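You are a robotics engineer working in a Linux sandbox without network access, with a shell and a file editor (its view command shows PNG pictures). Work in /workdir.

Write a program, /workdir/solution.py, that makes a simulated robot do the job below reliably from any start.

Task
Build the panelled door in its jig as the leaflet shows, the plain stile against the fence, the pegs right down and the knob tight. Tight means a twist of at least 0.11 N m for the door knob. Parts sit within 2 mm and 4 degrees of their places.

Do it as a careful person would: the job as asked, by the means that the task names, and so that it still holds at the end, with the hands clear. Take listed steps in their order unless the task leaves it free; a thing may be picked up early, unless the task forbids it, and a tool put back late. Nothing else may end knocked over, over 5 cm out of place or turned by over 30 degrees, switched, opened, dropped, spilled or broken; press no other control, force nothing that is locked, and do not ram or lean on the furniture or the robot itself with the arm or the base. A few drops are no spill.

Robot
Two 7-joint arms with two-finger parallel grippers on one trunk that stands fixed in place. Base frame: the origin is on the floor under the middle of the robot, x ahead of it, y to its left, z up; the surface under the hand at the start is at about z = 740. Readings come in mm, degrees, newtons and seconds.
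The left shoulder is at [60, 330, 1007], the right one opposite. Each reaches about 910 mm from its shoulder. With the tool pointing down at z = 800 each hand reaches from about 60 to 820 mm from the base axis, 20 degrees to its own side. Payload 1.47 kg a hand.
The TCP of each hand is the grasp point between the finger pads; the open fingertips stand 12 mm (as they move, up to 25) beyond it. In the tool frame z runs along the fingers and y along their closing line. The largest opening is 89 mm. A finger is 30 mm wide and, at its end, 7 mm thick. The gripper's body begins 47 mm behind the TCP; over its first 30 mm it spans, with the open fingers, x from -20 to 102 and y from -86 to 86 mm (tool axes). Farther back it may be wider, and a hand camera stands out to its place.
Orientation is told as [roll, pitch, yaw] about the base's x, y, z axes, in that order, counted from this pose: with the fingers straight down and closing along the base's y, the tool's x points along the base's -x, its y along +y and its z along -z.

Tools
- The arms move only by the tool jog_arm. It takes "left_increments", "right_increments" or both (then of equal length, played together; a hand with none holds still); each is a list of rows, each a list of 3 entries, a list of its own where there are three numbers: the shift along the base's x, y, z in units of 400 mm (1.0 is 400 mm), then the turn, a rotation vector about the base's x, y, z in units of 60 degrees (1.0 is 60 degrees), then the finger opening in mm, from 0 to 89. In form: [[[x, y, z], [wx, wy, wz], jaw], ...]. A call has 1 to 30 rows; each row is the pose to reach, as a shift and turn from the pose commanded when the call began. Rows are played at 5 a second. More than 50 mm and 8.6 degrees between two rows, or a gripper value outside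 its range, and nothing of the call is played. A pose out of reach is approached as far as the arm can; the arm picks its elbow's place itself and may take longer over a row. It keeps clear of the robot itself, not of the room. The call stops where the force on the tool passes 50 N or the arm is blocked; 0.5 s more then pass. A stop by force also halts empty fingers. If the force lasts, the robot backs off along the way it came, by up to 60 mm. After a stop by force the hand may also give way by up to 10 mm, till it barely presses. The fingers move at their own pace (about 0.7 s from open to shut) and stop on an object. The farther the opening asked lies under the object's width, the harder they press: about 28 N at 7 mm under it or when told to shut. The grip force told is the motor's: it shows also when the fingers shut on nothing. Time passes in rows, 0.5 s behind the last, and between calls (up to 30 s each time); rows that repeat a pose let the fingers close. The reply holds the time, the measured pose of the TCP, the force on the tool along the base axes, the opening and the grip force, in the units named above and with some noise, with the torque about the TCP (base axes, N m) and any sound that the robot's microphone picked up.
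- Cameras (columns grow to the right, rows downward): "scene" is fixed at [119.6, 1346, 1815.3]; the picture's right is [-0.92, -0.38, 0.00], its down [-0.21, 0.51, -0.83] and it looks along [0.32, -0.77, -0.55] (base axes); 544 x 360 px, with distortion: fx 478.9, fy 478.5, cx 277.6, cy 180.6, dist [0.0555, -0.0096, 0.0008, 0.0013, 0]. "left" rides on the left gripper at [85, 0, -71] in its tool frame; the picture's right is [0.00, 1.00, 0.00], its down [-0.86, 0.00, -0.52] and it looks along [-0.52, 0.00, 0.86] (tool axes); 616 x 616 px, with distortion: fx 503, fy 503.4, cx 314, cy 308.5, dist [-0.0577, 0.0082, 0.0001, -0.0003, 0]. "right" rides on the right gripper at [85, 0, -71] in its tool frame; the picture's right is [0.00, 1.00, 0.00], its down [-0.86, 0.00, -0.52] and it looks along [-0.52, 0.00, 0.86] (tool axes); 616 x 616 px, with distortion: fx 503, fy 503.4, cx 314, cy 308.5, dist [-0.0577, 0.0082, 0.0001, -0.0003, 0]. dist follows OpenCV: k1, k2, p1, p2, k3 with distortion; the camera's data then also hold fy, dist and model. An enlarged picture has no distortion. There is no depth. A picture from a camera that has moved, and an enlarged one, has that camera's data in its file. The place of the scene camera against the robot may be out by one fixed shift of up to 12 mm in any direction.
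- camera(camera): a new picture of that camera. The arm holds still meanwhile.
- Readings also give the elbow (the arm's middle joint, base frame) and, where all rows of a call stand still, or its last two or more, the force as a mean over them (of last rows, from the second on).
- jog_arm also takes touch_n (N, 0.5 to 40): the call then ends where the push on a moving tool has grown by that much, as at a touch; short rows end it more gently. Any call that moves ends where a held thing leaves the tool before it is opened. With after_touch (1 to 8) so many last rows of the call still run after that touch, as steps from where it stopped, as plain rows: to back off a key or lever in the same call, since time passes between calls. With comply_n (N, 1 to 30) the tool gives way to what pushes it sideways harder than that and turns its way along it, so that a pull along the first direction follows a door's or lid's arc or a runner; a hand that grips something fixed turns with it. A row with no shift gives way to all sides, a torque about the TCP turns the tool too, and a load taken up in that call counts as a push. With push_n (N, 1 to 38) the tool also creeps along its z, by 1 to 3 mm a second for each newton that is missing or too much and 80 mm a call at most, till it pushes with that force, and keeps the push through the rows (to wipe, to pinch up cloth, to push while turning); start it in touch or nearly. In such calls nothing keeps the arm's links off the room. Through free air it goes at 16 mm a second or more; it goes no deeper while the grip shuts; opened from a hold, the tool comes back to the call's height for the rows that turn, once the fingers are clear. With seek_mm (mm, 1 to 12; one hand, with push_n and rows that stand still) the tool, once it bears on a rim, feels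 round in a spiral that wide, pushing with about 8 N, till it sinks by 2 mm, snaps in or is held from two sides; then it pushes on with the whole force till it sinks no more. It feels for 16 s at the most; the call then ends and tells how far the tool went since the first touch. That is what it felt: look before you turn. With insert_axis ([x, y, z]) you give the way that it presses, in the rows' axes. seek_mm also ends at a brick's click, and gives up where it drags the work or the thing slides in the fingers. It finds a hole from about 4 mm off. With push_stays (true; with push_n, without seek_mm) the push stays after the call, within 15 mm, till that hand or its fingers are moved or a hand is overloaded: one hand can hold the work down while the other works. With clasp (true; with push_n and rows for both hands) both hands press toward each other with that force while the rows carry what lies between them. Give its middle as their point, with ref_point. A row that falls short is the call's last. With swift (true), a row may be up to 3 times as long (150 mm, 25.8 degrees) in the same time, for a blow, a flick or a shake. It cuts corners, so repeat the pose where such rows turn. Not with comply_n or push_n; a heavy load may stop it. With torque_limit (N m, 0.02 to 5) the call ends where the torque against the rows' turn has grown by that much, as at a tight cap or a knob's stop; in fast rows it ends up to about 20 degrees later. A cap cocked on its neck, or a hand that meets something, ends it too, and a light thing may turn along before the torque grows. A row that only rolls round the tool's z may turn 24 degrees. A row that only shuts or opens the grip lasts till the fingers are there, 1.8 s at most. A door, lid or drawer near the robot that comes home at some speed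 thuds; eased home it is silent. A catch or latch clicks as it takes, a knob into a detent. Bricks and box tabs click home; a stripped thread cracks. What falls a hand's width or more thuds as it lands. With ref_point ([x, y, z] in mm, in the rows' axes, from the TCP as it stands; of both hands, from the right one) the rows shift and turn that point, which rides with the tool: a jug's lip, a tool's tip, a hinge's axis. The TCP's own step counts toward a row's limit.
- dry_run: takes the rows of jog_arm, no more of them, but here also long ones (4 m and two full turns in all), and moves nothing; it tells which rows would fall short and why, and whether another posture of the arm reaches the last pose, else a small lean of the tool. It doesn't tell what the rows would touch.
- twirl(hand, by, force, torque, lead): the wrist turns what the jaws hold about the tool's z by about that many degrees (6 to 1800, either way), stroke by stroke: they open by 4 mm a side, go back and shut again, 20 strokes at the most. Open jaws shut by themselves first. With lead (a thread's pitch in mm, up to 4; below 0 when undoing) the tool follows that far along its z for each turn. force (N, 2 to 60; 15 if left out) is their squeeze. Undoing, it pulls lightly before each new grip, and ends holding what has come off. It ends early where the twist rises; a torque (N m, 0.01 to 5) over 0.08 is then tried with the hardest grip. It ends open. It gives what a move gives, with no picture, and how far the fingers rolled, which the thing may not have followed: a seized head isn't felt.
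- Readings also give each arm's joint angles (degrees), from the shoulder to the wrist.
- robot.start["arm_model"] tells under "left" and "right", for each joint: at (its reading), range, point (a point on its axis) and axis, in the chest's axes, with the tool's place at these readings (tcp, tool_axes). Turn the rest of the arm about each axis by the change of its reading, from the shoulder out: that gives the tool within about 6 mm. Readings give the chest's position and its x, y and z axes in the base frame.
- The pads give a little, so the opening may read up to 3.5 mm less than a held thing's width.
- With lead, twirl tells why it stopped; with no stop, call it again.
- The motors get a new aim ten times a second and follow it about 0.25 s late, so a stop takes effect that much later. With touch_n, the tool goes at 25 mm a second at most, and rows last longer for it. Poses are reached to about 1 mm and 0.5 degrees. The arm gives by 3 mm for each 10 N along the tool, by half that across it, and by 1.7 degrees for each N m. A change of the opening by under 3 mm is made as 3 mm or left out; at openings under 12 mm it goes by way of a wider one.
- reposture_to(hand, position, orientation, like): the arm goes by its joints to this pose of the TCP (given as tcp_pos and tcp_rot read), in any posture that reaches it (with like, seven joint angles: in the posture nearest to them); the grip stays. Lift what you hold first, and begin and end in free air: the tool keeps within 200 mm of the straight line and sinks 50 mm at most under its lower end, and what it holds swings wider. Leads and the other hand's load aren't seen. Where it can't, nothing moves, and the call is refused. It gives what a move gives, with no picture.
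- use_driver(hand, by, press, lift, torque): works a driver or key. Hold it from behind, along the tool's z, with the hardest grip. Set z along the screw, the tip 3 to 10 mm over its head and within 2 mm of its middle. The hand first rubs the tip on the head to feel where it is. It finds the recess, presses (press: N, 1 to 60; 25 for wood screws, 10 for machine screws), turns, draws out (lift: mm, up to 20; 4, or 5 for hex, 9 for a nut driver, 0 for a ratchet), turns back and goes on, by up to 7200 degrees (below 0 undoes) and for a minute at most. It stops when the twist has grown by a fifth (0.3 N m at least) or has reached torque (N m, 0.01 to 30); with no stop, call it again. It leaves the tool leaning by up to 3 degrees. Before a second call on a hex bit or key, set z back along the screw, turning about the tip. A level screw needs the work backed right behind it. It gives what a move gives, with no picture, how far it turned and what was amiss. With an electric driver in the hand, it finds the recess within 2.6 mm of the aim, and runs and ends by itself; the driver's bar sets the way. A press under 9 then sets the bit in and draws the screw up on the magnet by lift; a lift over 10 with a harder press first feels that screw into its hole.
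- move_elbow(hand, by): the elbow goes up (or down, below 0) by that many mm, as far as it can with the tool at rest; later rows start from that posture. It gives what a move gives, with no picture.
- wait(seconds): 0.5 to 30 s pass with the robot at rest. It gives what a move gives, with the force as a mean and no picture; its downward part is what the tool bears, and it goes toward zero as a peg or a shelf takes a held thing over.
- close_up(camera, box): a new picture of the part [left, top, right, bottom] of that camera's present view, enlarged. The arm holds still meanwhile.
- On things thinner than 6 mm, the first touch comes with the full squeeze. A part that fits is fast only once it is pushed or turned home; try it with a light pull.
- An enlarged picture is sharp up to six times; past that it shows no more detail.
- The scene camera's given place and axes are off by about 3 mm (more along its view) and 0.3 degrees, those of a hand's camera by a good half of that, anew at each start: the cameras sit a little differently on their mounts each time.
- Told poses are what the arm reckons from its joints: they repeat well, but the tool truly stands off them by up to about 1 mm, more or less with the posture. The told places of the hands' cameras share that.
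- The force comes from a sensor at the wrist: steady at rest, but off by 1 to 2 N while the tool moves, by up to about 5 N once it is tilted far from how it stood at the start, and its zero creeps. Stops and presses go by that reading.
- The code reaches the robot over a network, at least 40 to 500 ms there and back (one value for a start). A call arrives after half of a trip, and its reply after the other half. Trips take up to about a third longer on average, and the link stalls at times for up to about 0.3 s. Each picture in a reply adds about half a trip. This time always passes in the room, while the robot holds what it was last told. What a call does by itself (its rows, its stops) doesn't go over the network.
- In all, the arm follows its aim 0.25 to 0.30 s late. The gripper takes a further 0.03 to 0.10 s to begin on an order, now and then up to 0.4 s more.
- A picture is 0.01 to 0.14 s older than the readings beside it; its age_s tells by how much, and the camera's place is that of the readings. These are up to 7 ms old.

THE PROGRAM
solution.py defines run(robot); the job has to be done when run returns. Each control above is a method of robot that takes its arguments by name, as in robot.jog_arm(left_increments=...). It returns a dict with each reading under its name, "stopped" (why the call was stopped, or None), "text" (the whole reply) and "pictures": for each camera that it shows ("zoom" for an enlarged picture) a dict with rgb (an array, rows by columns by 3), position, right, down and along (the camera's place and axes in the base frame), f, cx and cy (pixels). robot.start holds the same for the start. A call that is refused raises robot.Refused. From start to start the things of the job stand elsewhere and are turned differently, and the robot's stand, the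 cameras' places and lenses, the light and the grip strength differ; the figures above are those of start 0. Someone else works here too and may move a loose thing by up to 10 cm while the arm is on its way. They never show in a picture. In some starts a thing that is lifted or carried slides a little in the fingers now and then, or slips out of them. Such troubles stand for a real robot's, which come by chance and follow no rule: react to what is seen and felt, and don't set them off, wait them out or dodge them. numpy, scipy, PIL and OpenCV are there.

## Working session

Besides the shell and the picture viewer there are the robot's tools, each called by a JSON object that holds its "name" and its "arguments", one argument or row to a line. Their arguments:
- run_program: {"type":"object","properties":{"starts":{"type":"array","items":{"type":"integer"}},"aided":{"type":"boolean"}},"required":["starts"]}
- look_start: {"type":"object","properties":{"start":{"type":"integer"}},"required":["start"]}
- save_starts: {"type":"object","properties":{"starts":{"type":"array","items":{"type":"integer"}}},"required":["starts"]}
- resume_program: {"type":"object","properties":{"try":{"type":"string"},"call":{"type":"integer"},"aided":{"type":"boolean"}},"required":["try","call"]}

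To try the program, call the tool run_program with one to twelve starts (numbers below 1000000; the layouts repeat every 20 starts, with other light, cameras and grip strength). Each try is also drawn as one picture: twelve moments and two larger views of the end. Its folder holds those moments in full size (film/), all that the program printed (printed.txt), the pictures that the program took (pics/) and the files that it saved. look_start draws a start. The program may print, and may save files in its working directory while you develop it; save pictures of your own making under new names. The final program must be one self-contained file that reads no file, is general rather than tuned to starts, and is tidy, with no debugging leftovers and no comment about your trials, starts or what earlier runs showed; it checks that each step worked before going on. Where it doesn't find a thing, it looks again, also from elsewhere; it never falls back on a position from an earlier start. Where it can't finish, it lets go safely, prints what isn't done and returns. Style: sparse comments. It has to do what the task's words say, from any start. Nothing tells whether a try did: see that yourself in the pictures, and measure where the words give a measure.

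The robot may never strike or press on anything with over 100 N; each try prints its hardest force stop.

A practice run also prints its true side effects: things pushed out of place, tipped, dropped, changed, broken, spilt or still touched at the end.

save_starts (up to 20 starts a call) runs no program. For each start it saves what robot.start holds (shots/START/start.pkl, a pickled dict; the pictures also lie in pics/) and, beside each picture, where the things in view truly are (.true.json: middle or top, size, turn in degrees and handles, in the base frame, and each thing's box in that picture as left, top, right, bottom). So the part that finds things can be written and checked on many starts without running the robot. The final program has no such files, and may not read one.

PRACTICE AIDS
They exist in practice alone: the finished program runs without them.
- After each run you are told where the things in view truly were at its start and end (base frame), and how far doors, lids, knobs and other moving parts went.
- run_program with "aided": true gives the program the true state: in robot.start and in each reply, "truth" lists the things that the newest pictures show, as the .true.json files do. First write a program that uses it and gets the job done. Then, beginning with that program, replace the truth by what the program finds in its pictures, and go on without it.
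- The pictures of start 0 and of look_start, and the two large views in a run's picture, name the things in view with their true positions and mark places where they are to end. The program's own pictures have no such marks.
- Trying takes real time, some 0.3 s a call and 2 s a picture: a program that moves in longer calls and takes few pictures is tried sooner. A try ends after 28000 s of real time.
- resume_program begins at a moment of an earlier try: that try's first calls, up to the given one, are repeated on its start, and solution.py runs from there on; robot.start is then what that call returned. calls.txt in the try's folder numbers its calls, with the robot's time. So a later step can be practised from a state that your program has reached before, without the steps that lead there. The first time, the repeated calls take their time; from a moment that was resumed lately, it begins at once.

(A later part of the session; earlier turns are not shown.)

```bash
cd /workdir; cat dev/s0_head.py dev/s1_shapes.py dev/s2_vision.py
```

```text
"""Builds the panelled door in its jig, in the leaflet's order.

Lengths are in mm, angles in degrees. A hand's frame has its origin at the TCP, x away from its
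camera, y along the closing line and z up the fingers. A part's frame has its origin in the
middle of its underside, x along it, and its groove (if it has just one) toward -y.
"""
import itertools
from collections import Counter, namedtuple

import cv2
import numpy as np
from scipy.ndimage import gaussian_filter1d
from scipy.optimize import linprog
from scipy.spatial.transform import Rotation

TABLE = 740.0
UP = np.array([0.0, 0.0, 1.0])


class Trouble(Exception):
    """A step went wrong in a way that a fresh look and another try may mend."""


class GiveUp(Exception):
    """The job cannot be finished."""


def vec(*values):
    return np.array(values, float)


def unit(v):
    return v / (np.linalg.norm(v, axis=-1, keepdims=True) + 1e-9)


def wrap(angle, period=360.0):
    return (angle + period / 2) % period - period / 2


def turn(yaw=0.0, pitch=0.0, roll=0.0):
    return Rotation.from_euler('xyz', [roll, pitch, yaw], degrees=True).as_matrix()


def spin(rotvec):
    return Rotation.from_rotvec(rotvec, degrees=True).as_matrix()


def rotvec(matrix):
    return Rotation.from_matrix(matrix).as_rotvec(degrees=True)


class Pose:
    def __init__(self, p=(0, 0, 0), R=None):
        self.p = np.array(p, float)
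        self.R = np.eye(3) if R is None else np.array(R, float)

    def __call__(self, points):
        return np.asarray(points, float) @ self.R.T + self.p

    def __mul__(self, other):
        return Pose(self(other.p), self.R @ other.R)

    def inv(self):
        return Pose(-self.p @ self.R, self.R.T)

    def local(self, points):
        return (np.asarray(points, float) - self.p) @ self.R

    def shifted(self, d):
        return Pose(self.p + d, self.R)

    def raised(self, dz):
        return self.shifted(dz * UP)

    def at_height(self, z):
        return self.raised(z - self.p[2])

    @property
    def yaw(self):
        return float(np.degrees(np.arctan2(-self.R[0, 1], self.R[1, 1])))

    @property
    def tilt(self):
        return float(np.degrees(np.arccos(np.clip(self.R[2, 2], -1, 1))))

    def __repr__(self):
        return '(%.1f, %.1f, %.1f | yaw %.1f, tilt %.1f)' % (*self.p, self.yaw, self.tilt)


def flat(x, y, z, yaw=0.0):
    return Pose((x, y, z), turn(yaw))


OPEN = 89.0
LENS = vec(-85.0, 0.0, 70.6)
LENS_TILT = 31.2
CAMERA = Pose(LENS, turn(0, -LENS_TILT) @ np.array([[0, 1, 0], [1, 0, 0], [0, 0, -1.0]]))


def tip_depth(gap):
    """How far the fingertips stand beyond the TCP; they swing on 55 mm links."""
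    return np.sqrt(55.0 ** 2 - (35.5 - (OPEN - gap) / 2) ** 2) - 29.9


# ---------------------------------------------------------------- shapes

HOLE = 5.25
BOARD = 12.0
STUD = vec(0, 2, 18)
# The knob stands this high on the start of its thread, and its axis leans this far when it lies on its side.
THREAD = 6.0
KNOB_LEAN = 72.0


class Shape:
    """A thing's material and its boxes (x0, x1, y0, y1, z0, z1)."""

    def __init__(self, stuff, boxes):
        self.stuff = stuff
        self.boxes = np.array(boxes, float).reshape(-1, 3, 2)
        self.low, self.high = self.boxes[:, :, 0].min(0), self.boxes[:, :, 1].max(0)

    def contains(self, points):
        points = np.asarray(points)[..., None, :]
        return ((self.boxes[:, :, 0] < points) & (points < self.boxes[:, :, 1])).all(-1).any(-1)


class Flat(Shape):
    """With points on its main face, and along the upper edges of its first boxes and holes."""

    def __init__(self, stuff, boxes, holes=(), edged=None, pitch=3.0):
        super().__init__(stuff, boxes)
        self.holes = holes
        rows = []
        for box in self.boxes[:edged]:
            for axis, end in itertools.product((0, 1), (0, 1)):
                low, high = box[1 - axis]
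                out = np.eye(3)[axis] * (2 * end - 1)
                for s in np.linspace(low + 2.5, high - 2.5, int((high - low - 5) / pitch) + 2):
                    point = vec(s, s, box[2, 1])
                    point[axis] = box[axis, end]
                    if not (self.contains(point + 0.3 * (out - UP)) or self.contains(point + 0.3 * (UP - out))):
                        rows.append((*point, *out, box[2, 1] - box[2, 0]))
        for x, y, z in holes:
            for a in np.arange(16) * np.pi / 8:
                radial = vec(np.cos(a), np.sin(a), 0)
                rows.append((*(vec(x, y, z) + HOLE * radial), *-radial, 0.0))
        rows = np.array(rows)
        self.points, self.normals, self.drops = rows[:, :3], rows[:, 3:6], rows[:, 6]
        (x0, x1), (y0, y1), (_, top) = self.boxes[0]
        xs, ys = (np.linspace(a + 6, b - 6, 11 if b - a > 100 else 3) for a, b in ((x0, x1), (y0, y1)))
        self.face = np.array(list(itertools.product(xs, ys, [top])))
        self.skin = np.array([(x, y, box[2, 0]) for box in self.boxes
                              for x in np.linspace(*box[0] + (2, -2), 25) for y in np.linspace(*box[1] + (2, -2), 5)])


class Turned(Shape):
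    """A body of revolution about z, in convex pieces of (height, radius) rings."""

    def __init__(self, stuff, pieces, boxes, face):
        super().__init__(stuff, boxes)
        self.face = np.array(face, float)
        a = np.arange(32) * np.pi / 16
        self.pieces = [np.vstack([np.c_[r * np.cos(a), r * np.sin(a), z + 0 * a] for z, r in piece])
                       for piece in pieces]
        self.skin = np.vstack(self.pieces + [piece[:-32] + f * (piece[32:] - piece[:-32])
                                             for piece in self.pieces for f in np.arange(1, 6) / 6])


STILE = Flat('oak', [(-130, 130, -18, 18, 0, 18)], [(-109, -5, 18), (109, -5, 18)])
SHAPES = {
    'plain stile': STILE,
    'knob stile': STILE,
    'rail': Flat('oak', [(-61.8, 61.8, -20, 20, 0, 18), (-88.6, 88.6, -13, 11, 6, 12), (-68, 68, 11, 20, 6, 12)],
                  [(-75, -1, 12), (75, -1, 12)]),
    'muntin': Flat('oak', [(-89.5, 89.5, -16, 16, 0, 18), (-95.7, 95.7, -9, 9, 6, 12)]),
    'panel': Flat('pine', [(-96, 96, -29, 29, 6.5, 11), (-89.5, 89.5, -22.5, 22.5, 0, 11.5),
                            (-82, 82, -15, 15, 0, 16)], edged=1),
    'rack': Flat('beech', [(-82, 82, -20, 20, 0, 16)]),
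    # The jig's origin is on the board, in the middle of the fence's inner face; x points to the fence.
    'jig': Flat('beech', [(0, 22, -155, 155, 0, 9), (-26, 0, 131, 155, 0, 9), (-26, 0, -155, -131, 0, 9),
                          (-36, -26, 133, 155, 0, 9), (-36, -26, -155, -133, 0, 9),
                          (-248, 22, -155, 155, -BOARD, 0)], edged=3),
    # The leaflet leans back from its lower edge, in whose middle its origin lies.
    'leaflet': Flat('paper', [(h / 2, 195, -212, 212, h, h + 30) for h in range(0, 270, 30)], edged=1),
    'stud': Turned('steel', [[(0.5, 2.8), (11, 2.8), (12, 2.2)]], [(-3, 3, -3, 3, 0, 12)], [(0, 0, z) for z in (3, 6, 9)]),
    'peg': Turned('walnut', [[(0, 3), (3, 5), (37, 5), (40, 3)]], [(-5, 5, -5, 5, 0, 40)],
                  [(0, 0, z) for z in range(3, 39, 3)]),
    'knob': Turned('walnut', [[(10, 7.25), (16.5, 15), (23, 15), (26.5, 9.5), (27, 2)], [(0, 10), (2, 10), (6, 7.25)],
                              [(6, 7.25), (10, 7.25)]], [(-14, 14, -14, 14, 14, 27), (-10, 10, -10, 10, 0, 14)],
                   list(itertools.product((-7, 0, 7), (-7, 0, 7), (20,)))),
}
PARTS = {'plain stile': 1, 'rail': 2, 'panel': 2, 'muntin': 1, 'knob stile': 1, 'peg': 4, 'knob': 1}


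class Thing:
    def __init__(self, kind, pose, fit=0.0):
        self.kind, self.pose, self.fit = kind, pose, fit
        self.shape = SHAPES[kind]
        self.built = False

    @property
    def middle(self):
        return self.pose((self.shape.low + self.shape.high) / 2)

    @property
    def round(self):
        return isinstance(self.shape, Turned)

    @property
    def lying(self):
        return self.round and self.pose.tilt > 20

    def moved(self, middle, R=None):
        """A copy with its middle at that point."""
        R = self.pose.R if R is None else R
        return Thing(self.kind, Pose(middle - R @ self.pose.local(self.middle), R))

    def __repr__(self):
        return '%s %r' % (self.kind, self.pose)


def corners(box):
    return np.array(list(itertools.product(*box)))


def finger_boxes(gap):
    """Each finger's plate, rib and links, in the hand's frame."""
    tip, inner = -tip_depth(gap), gap / 2
    boxes = []
    for side in (1, -1):
        for half, thick, z0, z1 in ((16, 7.5, 0, 40), (8, 13.5, 8, 40), (14, 19, 38, 48), (8, 33, 48, 58)):
            boxes.append([(-half, half), sorted((side * inner, side * (inner + thick))), (tip + z0, tip + z1)])
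    return np.array(boxes, float)


def hidden(eye, points, things):
    """Which points have one of the things between themselves and the eye."""
    covered = np.zeros(len(points), bool)
    for thing in things:
        start, end = thing.pose.local(eye), thing.pose.local(points)
        ray = end - start
        ray[np.abs(ray) < 1e-6] = 1e-6
        for box in thing.shape.boxes:
            a, b = (box[:, 0] + 0.2 - start) / ray, (box[:, 1] - 0.2 - start) / ray
            covered |= np.maximum(np.minimum(a, b).max(1), 0) < np.minimum(np.maximum(a, b).min(1), 1)
    return covered


# ---------------------------------------------------------------- pictures and edge fitting

# log(R/G), log(G) and log(B/G), counted from the bench top's.
TINTS = {'bench': [(0, 0, 0)], 'oak': [(0.50, 0.2, -0.25)], 'pine': [(0.33, 0.6, -0.02)],
         'beech': [(0.43, 0.35, -0.09)], 'walnut': [(0.55, -0.55, -0.03), (0.61, -1.05, -0.16)],
         'board': [(0.38, -0.35, 0.09)], 'paper': [(0.21, 0.65, 0.2)], 'steel': [(0.25, 0.3, 0.1)]}
TINT_SPREAD = vec(0.09, 0.36, 0.09)


def likeness(tint, stuff):
    """Near 1 where the tint is that of this material."""
    misfit = np.min([(((tint - one) / TINT_SPREAD) ** 2).sum(-1) for one in TINTS[stuff]], 0)
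    return (1 / (1 + (misfit / 3.5) ** 3)).astype(np.float32)


class View:
    """One picture of a hand's camera. mount corrects the told place of the camera."""

    def __init__(self, picture, hand_pose, gap, mount=None, green=(-0.19, 4.7, -0.25)):
        self.image = np.asarray(picture['rgb'], np.float32)
        logs = np.log(cv2.GaussianBlur(self.image, (0, 0), 0.8) + 8)
        tint = logs - logs[..., 1:2] * (1, 0, 1)
        bench = (tint[..., 0] < -0.04) & (tint[..., 2] < -0.06) & (tint[..., 0] + tint[..., 2] < -0.28)
        self.green = np.median(tint[bench], 0) if bench.mean() > 0.08 else green
        self.tint = (tint - self.green).astype(np.float32)
        self.size = vec(*self.image.shape[1::-1])
        self.focal = vec(picture['f'], picture.get('fy', picture['f']))
        self.centre = vec(picture['cx'], picture['cy'])
        self.dist = np.array(picture['dist'], float) if 'dist' in picture else np.zeros(5)
        self.hand, self.gap = hand_pose, gap
        self.told = hand_pose * CAMERA
        self.correct(mount or Pose())

    def correct(self, mount):
        self.camera = self.told * mount
        self.eye = self.camera.p
        self.fingers = np.zeros(self.image.shape[:2], np.uint8)
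        for box in finger_boxes(self.gap):
            hull = cv2.convexHull(self.project(self.hand(corners(box))).round().astype(np.int32))
            cv2.fillConvexPoly(self.fingers, hull, 1)
        self.fingers = cv2.dilate(self.fingers, np.ones((13, 13), np.uint8))

    def project(self, points):
        q = self.camera.local(points)
        xy = np.clip(q[..., :2] / np.maximum(q[..., 2:], 1.0), -1.6, 1.6)
        x, y = xy[..., 0], xy[..., 1]
        k1, k2, p1, p2, k3 = self.dist
        r2 = x * x + y * y
        gain = 1 + r2 * (k1 + r2 * (k2 + r2 * k3))
        bent = np.stack([x * gain + 2 * p1 * x * y + p2 * (r2 + 2 * x * x),
                         y * gain + p1 * (r2 + 2 * y * y) + 2 * p2 * x * y], -1)
        return bent * self.focal + self.centre

    def on_plane(self, pixels, z):
        plain = ((np.asarray(pixels, float) - self.centre) / self.focal).reshape(-1, 1, 2)
        xy = cv2.undistortPoints(plain, np.eye(3), self.dist).reshape(-1, 2)
        rays = np.c_[xy, np.ones(len(xy))] @ self.camera.R.T
        return self.eye + rays * ((z - self.eye[2]) / np.minimum(rays[:, 2], -1e-3))[:, None]

    def shows(self, pixels, border=4):
        inside = ((pixels > border) & (pixels < self.size - 1 - border)).all(-1)
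        u, v = np.moveaxis(np.clip(pixels, 0, self.size - 1).astype(int), -1, 0)
        return inside & (self.fingers[v, u] == 0)

    def sample(self, pixels, image=None):
        image = self.image if image is None else image
        grid = np.atleast_3d(pixels).astype(np.float32) if pixels.ndim == 3 else pixels[:, None].astype(np.float32)
        values = cv2.remap(image, grid[..., 0], grid[..., 1], cv2.INTER_LINEAR, borderMode=cv2.BORDER_REPLICATE)
        return values if pixels.ndim == 3 else values[:, 0]

    def scale(self, point):
        """Pixels to the millimetre at that point."""
        return self.focal[0] / max(self.camera.local(point)[2], 20.0)

    def find_edges(self, pixels, normals, span, inner, shaded=False):
        """Along each normal, the offset to the clearest step away from the inner colour, and its height."""
        steps = np.arange(-np.ceil(span) - 3, np.ceil(span) + 3.1, 0.5)
        along = normals[:, ::-1] * (1, -1)
        lines = pixels[:, None] + steps[None, :, None] * normals[:, None]
        profile = sum(self.sample(lines + t * along[:, None]) for t in (-1.5, -0.5, 0.5, 1.5)) / 4
        if shaded:
            profile *= np.clip(np.linalg.norm(inner) / (np.linalg.norm(profile, axis=-1, keepdims=True) + 1), 1, 3.5)
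        slope = gaussian_filter1d(profile, 1.6, axis=1, order=1, mode='nearest') * 2
        beyond = profile[:, np.minimum(np.arange(len(steps)) + 5, len(steps) - 1)]
        before = profile[:, np.maximum(np.arange(len(steps)) - 5, 0)]
        away = unit(beyond - inner)
        # Light changes the inner colour's brightness but hardly its hue.
        unlike = np.linalg.norm(unit(before) - unit(inner), axis=-1)
        response = np.maximum((slope * away).sum(-1), 0) / (1 + (unlike / 0.2) ** 2)
        best = (response * np.exp(-0.4 * (steps / span) ** 2) * (np.abs(steps) <= span)).argmax(1)
        rows = np.arange(len(pixels))
        signal = (slope * unit(beyond - before)[rows, best][:, None]).sum(-1)
        for _ in range(2):
            best = np.clip(best, 2, len(steps) - 3)
            best = best + np.stack([signal[rows, best + k] for k in (-1, 0, 1)]).argmax(0) - 1
        a, b, c = (signal[rows, best + k] for k in (-1, 0, 1))
        offset = steps[best] + 0.5 * np.clip((a - c) / np.minimum(2 * (a - 2 * b + c), -1e-6), -1, 1)
        contrast = np.where((b >= a) & (b >= c), response[rows, best], 0)
        return offset, contrast / (np.linalg.norm(before[rows, best], axis=-1) + 60)


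def outline(view, thing, others, fine):
    """The thing's visible edge points in the room, with their pixels and outward normals."""
    shape, pose = thing.shape, thing.pose
    if thing.round:
        hulls = []
        for piece in shape.pieces:
            ring = pose(piece)
            ring = ring[cv2.convexHull(view.project(ring).astype(np.float32), returnPoints=False)[:, 0]]
            hulls.append((ring, view.project(ring)))
        points, normals = [], []
        for ring, flat_ring in hulls:
            sides = np.roll(flat_ring, -1, 0) - flat_ring
            run = np.r_[0, np.cumsum(np.linalg.norm(sides, axis=1))]
            spots = np.linspace(0, run[-1], int(run[-1] / view.scale(pose.p) / 1.6) + 4, endpoint=False) + 1e-3
            i = np.searchsorted(run, spots) - 1
            f = ((spots - run[i]) / (run[i + 1] - run[i]))[:, None]
            for point, normal in zip(ring[i] * (1 - f) + np.roll(ring, -1, 0)[i] * f, unit(sides[i])[:, ::-1] * (1, -1)):
                probe = tuple(view.project(point) + 2 * normal)
                if all(cv2.pointPolygonTest(h.astype(np.float32), probe, False) < 0 for _, h in hulls):
                    points.append(point)
                    normals.append(normal)
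        points, normals = np.array(points), np.array(normals)
        pixels = view.project(points)
        keep = ~hidden(view.eye, points, others)
    else:
        points, out = pose(shape.points), shape.normals @ pose.R.T
        pixels = view.project(points)
        along = unit(view.project(points + 0.5 * np.cross(pose.R[:, 2], out)) - pixels)
        normals = along[:, ::-1] * (1, -1)
        normals *= np.sign(((view.project(points + 0.5 * out) - pixels) * normals).sum(1))[:, None]
        flank = ((view.project(points - shape.drops[:, None] * pose.R[:, 2]) - pixels) * normals).sum(1)
        flank /= view.scale(pose.p)
        # A narrow strip of side face beyond an edge would be taken for the edge.
        keep = (flank < 0.25) | (fine & (flank > 3.0))
        probes = points - 0.6 * out + 0.4 * pose.R[:, 2]
        keep &= ~hidden(view.eye, probes, others + [thing])
        for other in others:
            keep &= ~other.shape.contains(other.pose.local(points + 2 * out - 1.5 * pose.R[:, 2]))
    keep &= view.shows(pixels) & view.shows(pixels + 4 * normals)
    return points[keep], pixels[keep], normals[keep]


def solve(rows, offsets, weights, prior, drift, width):
    """Robust least squares for a step, with a prior that pulls the drift back to zero."""
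    step = np.zeros(rows.shape[1])
    for softness in (3, 2, 1.4, 1, 1):
        w = weights / (1 + ((offsets - rows @ step) / (softness * width)) ** 2) ** 2
        normal = (rows * w[:, None]).T @ rows + np.diag(prior ** -2.0)
        step = np.linalg.solve(normal, rows.T @ (w * offsets) - drift / prior ** 2)
    return step


def sensitivity(view, points, normals, pivot):
    """How far each edge pixel moves along its normal for a shift (mm) or a turn (degrees) about pivot."""
    base = view.project(points)
    shift = np.stack([((view.project(points + 0.1 * e) - base) * normals).sum(1) * 10 for e in np.eye(3)], 1)
    return np.c_[shift, np.radians(np.cross(points - pivot, shift))]


# How far a fit may move a thing: three shifts and three turns.
FAST = 1e-4
LEVEL = vec(30, 30, FAST, FAST, FAST, 20)
SHIFT = vec(30, 30, FAST, FAST, FAST, FAST)
LEANING = vec(30, 30, 1.0, 1.0, 1.0, 20)


def refine(thing, view, others=(), prior=None, spans=(5, 3, 1.6, 1.0, 1.0), frame=np.eye(3)):
    """A copy of the thing, fitted to the view's edges. Its fit is the share of its edges and colour that is there."""
    others = [t for t in others if t is not thing]
    thing = Thing(thing.kind, thing.pose)
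    if prior is None and thing.round:
        prior = SHIFT if abs(thing.pose.R[2, 2]) > 0.9 else LEVEL
    elif prior is None:
        prior = LEVEL if thing.pose.tilt < 0.5 else LEANING
    drift = np.zeros(6)
    for span in spans:
        points, pixels, normals = outline(view, thing, others, span < 1.5)
        if len(points) < 8:
            return thing
        pivot, scale = thing.middle, view.scale(points.mean(0))
        inner = np.median(view.sample(pixels - 0.7 * (min(span, 4) * scale + 2) * normals), 0)
        offsets, contrast = view.find_edges(pixels, normals, max(span * scale, 1.5), inner, thing.shape.stuff == 'walnut')
        rows = sensitivity(view, points, normals, pivot) / scale
        rows, offsets = np.c_[rows[:, :3] @ frame, rows[:, 3:] @ frame], offsets / scale
        weights = np.clip((contrast * (1.4 if thing.round else 1) - 0.015) / 0.05, 0, 1)
        width = max(0.32 if thing.round else 0.25, 0.4 / scale)
        step = solve(rows, offsets, weights * 0.2 / width ** 2, prior, drift, width + max(span - 1.2, 0) / 3)
        drift += step
        R = spin(frame @ step[3:])
        thing.pose = Pose(pivot + frame @ step[:3] + R @ (thing.pose.p - pivot), R @ thing.pose.R)
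    found = (weights > 0.15) & (np.abs(offsets - rows @ step) < 2.2 * width)
    face = thing.pose(thing.shape.face)
    face = face[in_sight(view, face, others)]
    if len(face):
        colour = likeness(view.sample(view.project(face), view.tint), thing.shape.stuff).mean()
        thing.fit = found.mean() * min(1.0, colour + 0.25)
    return thing


def in_sight(view, points, things=()):
    return view.shows(view.project(points)) & ~hidden(view.eye, points + 0.4 * UP, things)


def share_in_view(view, thing, others=()):
    points = thing.pose(thing.shape.face if thing.round else thing.shape.points)
    return in_sight(view, points, [t for t in others if t.kind != 'rack']).mean()


# The open left-hand finger's outline as its camera sees it: ends of straight edges, in the hand's frame.
FINGER_EDGES = np.array([[(-14.76, 47.6, -10.81), (-14.76, 50.8, -10.81)], [(-9, 44.63, -10.88), (10, 44.63, -10.88)],
                         [(14.9, 44.63, -6), (14.9, 44.63, 14)], [(-15.76, 51.58, -7), (-15.76, 51.58, 2)]])


def finger_outline(view):
    f = np.linspace(0, 1, 12)[:, None]
    points, normals = [], []
    for side in (1, -1):
        centre = view.project(view.hand(vec(0, 48 * side, 5)))
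        for a, b in FINGER_EDGES * (1, side, 1):
            line = view.hand(a * (1 - f) + b * f)
            pixels = view.project(line)
            normal = unit(pixels[-1] - pixels[0])[::-1] * (1, -1)
            points.append(line)
            normals.append(np.tile(normal * np.sign((pixels[5] - centre) @ normal), (len(f), 1)))
    return np.vstack(points), np.vstack(normals)


def find_mount(views):
    """How the camera truly sits against its told place, from where it sees its own open fingers."""
    drift = np.zeros(6)
    for view in views:
        view.correct(Pose())
    for span in (16, 10, 5, 2.5, 2):
        rows, offsets, weights = [], [], []
        for view in views:
            points, normals = finger_outline(view)
            pixels = view.project(points)
            inner = np.median(view.sample(pixels - (span + 2) * normals), 0)
            offset, contrast = view.find_edges(pixels, normals, span, inner)
            row = -sensitivity(view, points, normals, view.eye)
            rows.append(np.c_[row[:, :3] @ view.told.R, row[:, 3:] @ view.told.R])
            offsets.append(offset)
            weights.append(np.clip((contrast - 0.02) / 0.08, 0, 1))
        rows, offsets, weights = map(np.concatenate, (rows, offsets, weights))
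        step = solve(rows, offsets, weights * 0.3 / len(views), vec(1.2, 1.2, 1.2, 0.08, 0.08, 0.08), drift, span / 3)
        drift += step
        for view in views:
            view.correct(Pose(drift[:3], spin(drift[3:])))
    return Pose(drift[:3], spin(drift[3:]))
```

```bash
cd /workdir; cat dev/s2b_find.py dev/s3_arm.py
```

```text
# ---------------------------------------------------------------- finding things

class Mosaic:
    """The views laid together as seen from straight above, true for what lies at height z."""
    CORNER, CELL, SIZE = vec(160, -800), 2.0, (450, 800)

    def __init__(self, views, z):
        self.z = z
        cells = np.moveaxis(np.indices(self.SIZE), 0, -1)
        grid = np.dstack([self.CORNER + self.CELL * cells, np.full(self.SIZE, z)])
        nearest = np.full(self.SIZE, np.inf)
        layers = np.zeros((*self.SIZE, 9), np.float32)
        for view in views:
            pixels = view.project(grid)
            tint = view.sample(pixels, view.tint)
            slopes = [cv2.Sobel(tint, -1, *d) * vec(1, 0.5, 1) / 4 for d in ((0, 1), (1, 0))]
            distance = np.where(view.shows(pixels), np.linalg.norm(grid - view.eye, axis=-1), np.inf)
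            layers[distance < nearest] = np.dstack([tint, *slopes])[distance < nearest]
            nearest = np.minimum(nearest, distance)
        self.seen, self.tint = np.isfinite(nearest), layers[..., :3]
        self.edges = []
        for a in np.arange(12) * np.pi / 12:
            step = np.linalg.norm(layers[..., 3:6] * np.cos(a) + layers[..., 6:] * np.sin(a), axis=-1)
            self.edges.append(cv2.GaussianBlur(cv2.dilate(np.clip(step / 0.2 - 0.25, 0, 1), None), (3, 3), 0))
        self.edges = np.array(self.edges)
        green = cv2.erode(((likeness(self.tint, 'bench') > 0.5) & self.seen).astype(np.uint8), np.ones((7, 7)))
        self.bench = np.ones(self.SIZE, np.uint8)
        if green.any():
            self.bench = cv2.fillConvexPoly(green * 0, cv2.convexHull(cv2.findNonZero(green)), 1)
            self.bench = cv2.dilate(self.bench, np.ones((7, 7)))

    def cells(self, points):
        cells = np.rint((points[..., :2] - self.CORNER) / self.CELL).astype(int)
        return np.clip(cells[..., 0], 0, self.SIZE[0] - 1), np.clip(cells[..., 1], 0, self.SIZE[1] - 1)

    def places(self, mask):
        return self.CORNER + self.CELL * np.argwhere(mask)

    def match(self, kind, count):
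        """The best places for a flat shape by its colour and outline: (score, x, y, yaw)."""
        shape = SHAPES[kind]
        colour = likeness(self.tint, shape.stuff) * self.seen
        solid = cv2.morphologyEx((colour > 0.3).astype(np.uint8), cv2.MORPH_CLOSE, np.ones((9, 9)))
        depth = cv2.distanceTransform(solid, cv2.DIST_L2, 3) * self.CELL
        spots = self.places(depth > np.ptp(shape.boxes[0, :2], axis=1).min() / 2 - 5)
        centre = shape.face.mean(0)
        sides = []
        for normal in ((1, 0, 0), (-1, 0, 0), (0, 1, 0), (0, -1, 0)):
            points = shape.points[(shape.normals @ normal > 0.99) & (shape.drops > 0)]
            sides.append((points[np.linspace(0, len(points) - 1, 12).astype(int)] - centre, 90 * abs(normal[1])))
        found = []
        for yaw in np.arange(0, 360 if kind == 'jig' else 180, 1.5):
            R = turn(yaw)
            face = ((shape.face - centre) @ R.T)[:, :2]
            good = spots[sum(solid[self.cells(spots + corner)] for corner in face[[0, 2, -3, -1]]) > 2]
            inside = colour[self.cells(good[:, None] + face)].mean(1)
            good = good[inside > 0.55]
            if not len(good):
                continue
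            edge = np.array([self.edges[int(round((yaw + facing) / 15)) % 12]
                             [self.cells(good[:, None] + (points @ R.T)[:, :2])].mean(1) for points, facing in sides])
            score = np.minimum(inside[inside > 0.55] + 0.15, 1) * edge.mean(0)
            found += [(score[i], *(good[i] - (R @ centre)[:2]), yaw) for i in np.argsort(-score)[:40]]
        best = []
        for one in sorted(found, reverse=True):
            if len(best) < count and all(np.hypot(one[1] - b[1], one[2] - b[2]) > 20 for b in best):
                best.append(one)
        return best


def best_view(views, thing):
    return max(views, key=lambda view: share_in_view(view, thing) - np.linalg.norm(view.eye - thing.middle) / 2000)


def find_jig(views):
    for _, x, y, yaw in Mosaic(views, TABLE + BOARD + 9).match('jig', 2):
        jig = Thing('jig', flat(x, y, TABLE + BOARD, yaw))
        jig = refine(jig, best_view(views, jig))
        if jig.fit > 0.6:
            return jig
    return None


def find_leaflet(views):
    """The leaflet, by the long lower edge of the largest white patch on the bench."""
    mosaic = Mosaic(views, TABLE)
    paper = ((likeness(mosaic.tint, 'paper') > 0.5) & mosaic.seen & (mosaic.bench > 0)).astype(np.uint8)
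    paper = cv2.morphologyEx(cv2.morphologyEx(paper, cv2.MORPH_CLOSE, np.ones((5, 5))), cv2.MORPH_OPEN, np.ones((3, 3)))
    patches = cv2.findContours(paper, cv2.RETR_EXTERNAL, cv2.CHAIN_APPROX_NONE)[0]
    if not patches:
        return None
    hull = cv2.approxPolyDP(cv2.convexHull(max(patches, key=len)), 2.5, True)[:, 0, ::-1]
    hull = mosaic.CORNER + mosaic.CELL * hull
    for a, b in sorted(zip(hull, np.roll(hull, -1, 0)), key=lambda ends: (ends[0] + ends[1])[0]):
        if 385 < np.linalg.norm(b - a) < 450:
            return Thing('leaflet', flat(*(a + b) / 2, TABLE, wrap(np.degrees(np.arctan2(*(a - b)[::-1])) + 90, 180)))
    return None


def support(things, points):
    """For each point, the height of the highest surface over or under it."""
    heights = np.full(len(points), TABLE)
    for thing in things:
        if isinstance(thing.shape, Flat) and thing.kind != 'leaflet':
            local = thing.pose.local(np.c_[points[:, :2], np.full(len(points), thing.middle[2])])
            for box in thing.shape.boxes:
                over = ((box[:2, 0] < local[:, :2]) & (local[:, :2] < box[:2, 1])).all(1)
                heights[over] = np.maximum(heights[over], thing.pose(local[over] * (1, 1, 0) + box[2, 1] * UP)[:, 2])
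    return heights


def settle(thing, things):
    """A copy of the thing, sunk and tipped onto what lies under it."""
    skin = thing.pose(thing.shape.skin)
    heights = support(things, skin)
    skin -= thing.middle
    if np.ptp(heights) < 0.5:
        return thing.moved(vec(*thing.middle[:2], heights[0] - skin[:, 2].min()))
    z, a, b = linprog((1, 0, 0), -np.c_[np.ones(len(skin)), skin[:, :2]], skin[:, 2] - heights,
                      bounds=[(None, None), (-0.55, 0.55), (-0.55, 0.55)]).x
    return thing.moved(vec(*thing.middle[:2], z), spin(np.degrees(np.arctan([b, -a, 0]))) @ thing.pose.R)


def resting(thing, things):
    """The poses that a flat part may have here: level on one of the surfaces, or leaning across them."""
    heights = support(things, thing.pose(thing.shape.skin))
    levels = {round(z, 1) for z in heights if np.mean(np.abs(heights - z) < 0.5) > 0.4}
    return [thing.pose.at_height(z) for z in levels] + ([settle(thing, things).pose] if np.ptp(heights) > 2 else [])


def lodge(thing, view, pixel, things):
    """Where a round thing that shows at this pixel comes to rest."""
    rest = thing.moved(vec(0, 0, TABLE + BOARD + 25))
    for _ in range(3):
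        middle = view.on_plane(pixel, rest.middle[2])[0]
        shifts = [0.0, 2.0, -2.0] if thing.lying else [0.0]
        rest = min((settle(thing.moved(middle + shift * thing.pose.R[:, 1]), things) for shift in shifts),
                   key=lambda one: round(one.middle[2], 1))
        if abs(rest.middle[2] - middle[2]) < 1:
            break
    x, y, _ = rest.pose.R[:, 2]
    heading = np.degrees(np.arctan2(y, x)) if np.hypot(x, y) > 0.02 else 0.0
    return rest.moved(view.on_plane(pixel, rest.middle[2])[0], turn(heading, rest.pose.tilt))


def overlap(a, b, slack=(1, 1, 3)):
    """The share of a's face that lies within b."""
    points = b.pose.local(a.pose(a.shape.face))
    return ((points > b.shape.low - slack) & (points < b.shape.high + slack)).all(1).mean()


def has_stud(view, stile):
    around = stile.pose([(x, 2 + y, z) for x in (-1.5, 0, 1.5) for y in (-1.5, 0, 1.5) for z in (23, 26, 29)])
    tint = view.sample(view.project(around), view.tint)
    wood = np.median(view.sample(view.project(stile.pose(stile.shape.face)), view.tint), 0)
    return np.percentile((tint - wood) @ (-1, 0, 1), 75) > 0.2


def find_flat(views, kinds, known):
    """The flat things of these kinds that the views show, apart from the known ones, best first."""
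    mosaic = Mosaic(views, TABLE + 18)
    found = []
    for kind in {'plain stile' if 'stile' in kind else kind for kind in kinds}:
        for score, x, y, yaw in mosaic.match(kind, 6 + len(known)):
            guess = Thing(kind, flat(x, y, mosaic.z - SHAPES[kind].face[0, 2], yaw))
            if score < 0.55 or any(overlap(guess, t, (8, 8, 30)) > 0.85 for t in known if t.kind in PARTS):
                continue
            view, tries = best_view(views, guess), []
            for pose in resting(guess, known):
                # What lies higher or lower than the mosaic's plane shows off its place there.
                top = pose(guess.shape.face.mean(0))
                pose = pose.shifted(view.on_plane(view.project(vec(x, y, mosaic.z)), top[2])[0] - top)
                tries += [refine(Thing(kind, pose * flat(0, 0, 0, half)), view, known)
                          for half in ((0, 180) if guess.shape.holes else (0,))]
            thing = max(tries, key=lambda t: t.fit + 0.1 * (t.pose.tilt < 0.5))
            if kind == 'plain stile' and has_stud(view, thing):
                thing.kind = 'knob stile'
            thing.fit *= score
            found.append(thing)
    return best_apart([t for t in found if t.kind in kinds], known)


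def best_apart(found, known):
    kept = []
    for thing in sorted(found, key=lambda t: -t.fit):
        if thing.fit > 0.45 and all(overlap(thing, other) < 0.5 for other in kept + known if other.kind in PARTS):
            kept.append(thing)
    return kept


def seated(things):
    """Pegs and knob as they would stand in the rack, in the built stiles' holes and on the stud."""
    guesses = []
    for thing in things:
        if thing.kind == 'rack':
            guesses += [Thing('peg', flat(*thing.pose(vec(x, 0, 4)))) for x in (-60, -20, 20, 60)]
        if thing.built and 'stile' in thing.kind:
            guesses += [Thing('peg', flat(*thing.pose(vec(x, y, 0)))) for x, y, _ in thing.shape.holes]
        if thing.built and thing.kind == 'knob stile':
            guesses.append(Thing('knob', flat(*thing.pose(STUD + THREAD * UP))))
    return guesses


def dark_patches(view, bench):
    """The middle pixel, breadth, length and heading of each small patch of walnut on the bench."""
    mask = likeness(view.tint, 'walnut') > np.maximum(likeness(view.tint, 'board'), 0.6)
    mask = cv2.morphologyEx(mask.astype(np.uint8), cv2.MORPH_OPEN, np.ones((3, 3)))
    for patch in cv2.findContours(mask * (1 - view.fingers), cv2.RETR_EXTERNAL, cv2.CHAIN_APPROX_NONE)[0]:
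        centre, size, angle = cv2.minAreaRect(view.on_plane(patch[:, 0], TABLE + 15)[:, :2].astype(np.float32))
        if 5 < min(size) < 42 and max(size) < 60 and bench.bench[bench.cells(vec(*centre))]:
            yield view.project(vec(*centre, TABLE + 15)), min(size), max(size), angle + 90 * (size[1] > size[0])


def find_turned(views, kinds, known):
    """Pegs and knob, standing or lying: dark patches that keep their place and outline in every view."""
    guesses, bench = seated(known), Mosaic(views, TABLE)
    taken = [thing for thing in known if thing.round]
    for view in views:
        for pixel, breadth, length, heading in dark_patches(view, bench):
            if any(np.linalg.norm(view.project(thing.middle) - pixel) < 8 * view.scale(thing.middle) for thing in taken):
                continue
            if breadth > 19:
                kind, turns = 'knob', [turn(), turn(0, 180)] + [turn(yaw, KNOB_LEAN) for yaw in range(0, 360, 30)]
            else:
                kind, turns = 'peg', [turn()] + [turn(heading, 90)] * (length > 25)
            for guess in [lodge(Thing(kind, Pose(R=R)), view, pixel, known) for R in turns if kind in kinds]:
                if not any(other.kind == kind and np.linalg.norm(other.pose([(0, 0, 0), (0, 0, 20)])
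                                                                 - guess.pose([(0, 0, 0), (0, 0, 20)])) < 4 for other in guesses):
                    guesses.append(guess)
    found = []
    for guess in guesses:
        shown = sorted((view for view in views if share_in_view(view, guess) > 0.99),
                       key=lambda view: np.linalg.norm(view.eye - guess.middle))
        thing = refine(guess, shown[0], known, spans=(4, 2, 1, 1)) if guess.kind in kinds and shown else guess
        if thing.fit > 0.3:
            fits = [thing] + [refine(thing, view, known, spans=(4, 2, 1, 1)) for view in shown[1:3]]
            thing.fit = np.mean([t.fit * (np.linalg.norm(t.middle - thing.middle) < 6) for t in fits]) * (1 - 0.1 * thing.lying)
            found.append(thing)
    return best_apart(found, taken)


# ---------------------------------------------------------------- arms

WRIST_RANGE = (125.0, 630.0)


class Hand:
    def __init__(self, robot, side):
        self.robot, self.side = robot, side
        self.sign = 1 if side == 'left' else -1
        chest = Pose(robot.start['chest position'], np.array(robot.start['chest axes']).T)
        self.shoulder = chest(robot.start['arm_model'][side]['point'][0])
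        self.read(robot.start)
        self.aim, self.jaw = self.pose, OPEN
        self.held = self.grip = self.width = None
        self.parked = False
        view = View(robot.start['pictures'][side], self.pose, self.gap)
        self.first_views, self.green = [view], view.green
        self.mount = find_mount(self.first_views)

    def look(self):
        view = View(self.robot.camera(camera=self.side)['pictures'][self.side], self.pose, self.gap, self.mount, self.green)
        self.green = view.green
        if len(self.first_views) < 4 and self.gap > OPEN - 1:
            self.first_views.append(view)
            self.mount = find_mount(self.first_views)
        return view

    def read(self, reply):
        key = self.side + '_'
        self.pose = Pose(reply[key + 'tcp_pos'], turn(*reply[key + 'tcp_rot'][::-1]))
        self.force = np.array(reply[key + 'contact_force'])
        self.moment = np.array(reply[key + 'moment'])
        self.gap = reply[key + 'finger_gap']
        self.squeeze = reply[key + 'gripper_force']
        self.joints = reply[key + 'joint angles']
        self.reply = reply

    def stretch(self, pose):
        """The distance from shoulder to wrist, and the last joint's angle counted from its end."""
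        axis = pose.R[:, 2]
        d = pose.p + 247 * axis - self.shoulder
        out = unit(d - (d @ axis) * axis)
        roll = np.degrees(np.arctan2(np.cross(out, pose.R[:, 0]) @ axis, out @ pose.R[:, 0]))
        return np.linalg.norm(d - 76 * out), (roll + 15 * self.sign) % 360

    def strain(self, *poses):
        """0 where the poses are easy to take one after the other, inf where they are not possible."""
        worst, last = 0.0, None
        for pose in poses:
            reach, roll = self.stretch(pose)
            if not WRIST_RANGE[0] < reach < WRIST_RANGE[1] or not 25 < roll < 335:
                return np.inf
            if last is not None and abs(roll - last) > 180:
                return np.inf
            last = roll
            worst = max(worst, max(reach - 590, 200 - reach, 0) / 40 + max(abs(roll - 180) - 115, 0) / 40)
        return worst

    def play(self, rows, **options):
        """Plays (pose, jaw) rows; returns why they were stopped, or None."""
        self.parked = False
        for i in range(0, len(rows), 20):
            part = rows[i:i + 20]
            steps = [[((pose.p - self.aim.p) / 400).tolist(), (rotvec(pose.R @ self.aim.R.T) / 60).tolist(),
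                      float(np.clip(jaw, 0, OPEN))] for pose, jaw in part]
            self.read(self.robot.jog_arm(**{self.side + '_increments': steps}, **options))
            self.aim, self.jaw = part[-1]
            stopped = self.reply['stopped']
            miss = self.pose.p - self.aim.p
            slew = rotvec(self.pose.R @ self.aim.R.T)
            loaded = np.linalg.norm(self.force) > 3
            if not stopped and not loaded and (np.linalg.norm(miss) > 3.5 or np.linalg.norm(slew) > 2.5):
                log('SHORT', self.side, miss, slew, self.joints, self.reply['text'].split('chest axes')[-1][60:])
                stopped = 'fell short'
            if stopped:
                self.aim = self.pose
                return stopped
            if not loaded:
                # The commanded pose is not told; keep its estimate near what is measured.
                self.aim = Pose(self.aim.p + 0.35 * miss, spin(0.35 * slew) @ self.aim.R)
        return None

    def between(self, start, goal, step, long_way=False):
        """Poses from start to goal; with long_way the yaw keeps off the last joint's end."""
        swing = wrap(goal.yaw - start.yaw)
        if long_way:
            now = self.stretch(start)[1]
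            if np.linalg.norm((start.p - self.aim.p)[:2]) < 1:
                now += 360 * round((180 + self.sign * self.joints[6] - now) / 360)
            bearing = [np.degrees(np.arctan2(*(q.p - self.shoulder)[1::-1])) for q in (start, goal)]
            guess = self.stretch(goal)[1] - now + wrap(bearing[1] - bearing[0])
            swing = guess + wrap(swing - guess)
        lean = turn(-start.yaw) @ start.R
        change = rotvec(turn(-goal.yaw) @ goal.R @ lean.T)
        angle = np.hypot(swing, np.linalg.norm(change))
        count = int(max(np.linalg.norm(goal.p - start.p) / step, angle / min(7.5, 1.5 + step / 4))) + 1
        return [Pose(start.p + f * (goal.p - start.p), turn(start.yaw + f * swing) @ spin(f * change) @ lean)
                for f in np.arange(1, count + 1) / count]

    def line(self, goal, step=40.0, jaw=None, hold=0, **options):
        jaw = self.jaw if jaw is None else jaw
        poses = self.between(self.aim, goal, step) + [goal] * hold
        return self.play([(pose, jaw) for pose in poses], **options)

    def can_follow(self, poses):
        return all(WRIST_RANGE[0] - 5 < self.stretch(pose)[0] < WRIST_RANGE[1] + 8 for pose in poses)

    def route(self, start, stations, step):
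        poses, last = [], start
        for station in stations:
            poses += self.between(last, station, step, long_way=True)
            last = station
        return poses

    def cramped(self):
        """Whether the arm has drifted into a posture that would cost it reach."""
        return self.joints[0] > 85 or self.joints[1] < -10 or self.joints[5] < 0

    def twirl(self, by, **options):
        self.read(self.robot.twirl(hand=self.side, by=by, **options))
        self.aim, self.jaw = self.pose, self.gap
        return self.reply['fingers rolled'], self.reply['stopped']

    def reposture(self, goal):
        like = [-120, 50, 120, 120, -40, 90, self.sign * (self.stretch(goal)[1] - 180)]
        angles = Rotation.from_matrix(goal.R).as_euler('xyz', degrees=True)
        was = self.joints
        try:
            self.read(self.robot.reposture_to(hand=self.side, position=goal.p.tolist(),
                                              orientation=angles.tolist(), like=[float(a) for a in like]))
        except self.robot.Refused as why:
            print('The %s arm keeps its posture: %s' % (self.side, why))
        log('reposture', self.side, was, self.joints)
        self.aim = self.pose


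def eye_pose(target, yaw, slant, distance, high=0.0):
    """The hand pose whose camera looks slant degrees off the vertical, with target high degrees above its middle."""
    R = turn(yaw, LENS_TILT - slant)
    along = turn(yaw, high - slant) @ -UP
    return Pose(target - distance * along - R @ LENS, R)


BODY = np.array([(-22, 22, -86, 86, 47, 77), (-104, -60, -48, 48, 52, 100), (-90, 50, -60, 60, 77, 150),
                 (-55, 55, -55, 55, 150, 300)], float).reshape(-1, 3, 2)


def hand_boxes(gap):
    return np.vstack([finger_boxes(gap), BODY])


def lowest(pose, boxes):
    return pose.p[2] + (boxes.mean(2) @ pose.R[2] - np.ptp(boxes, axis=2) / 2 @ np.abs(pose.R[2])).min()


class Solids:
    """The things' boxes that reach above a height, to keep clear of."""

    def __init__(self, things, above=0.0):
        boxes = [(Pose((0, 0, 1e5)), np.zeros((3, 2)))]
        boxes += [(t.pose, box) for t in things for box in t.shape.boxes if t.pose(corners(box))[:, 2].max() > above]
        self.centres = np.array([pose(box.mean(1)) for pose, box in boxes])
        self.halves = np.array([np.ptp(box, axis=1) / 2 for _, box in boxes])
        self.axes = np.array([pose.R for pose, _ in boxes])

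    def clearance(self, pose, boxes):
        """The least gap between these boxes, placed at pose, and the things'."""
        half = np.ptp(boxes, axis=2) / 2
        between = self.centres - pose(boxes.mean(2))[:, None]
        cross = np.abs(pose.R.T @ self.axes)
        mine = np.abs(between @ pose.R) - half[:, None] - np.einsum('mij,mj->mi', cross, self.halves)
        theirs = np.abs(np.einsum('nmi,mij->nmj', between, self.axes)) - self.halves - np.einsum('mij,ni->nmj', cross, half)
        return np.maximum(mine, theirs).max(2).min()


def in_picture(pose, points):
    """The share of the points that a hand at this pose would see past its open fingers."""
    q = (pose * CAMERA).local(points)
    u, v = np.abs(q[:, 0] / q[:, 2]), q[:, 1] / q[:, 2]
    return np.mean((u < 0.56) & (np.abs(v) < 0.56) & ((v < 0.13) | (u < 0.28)))
```

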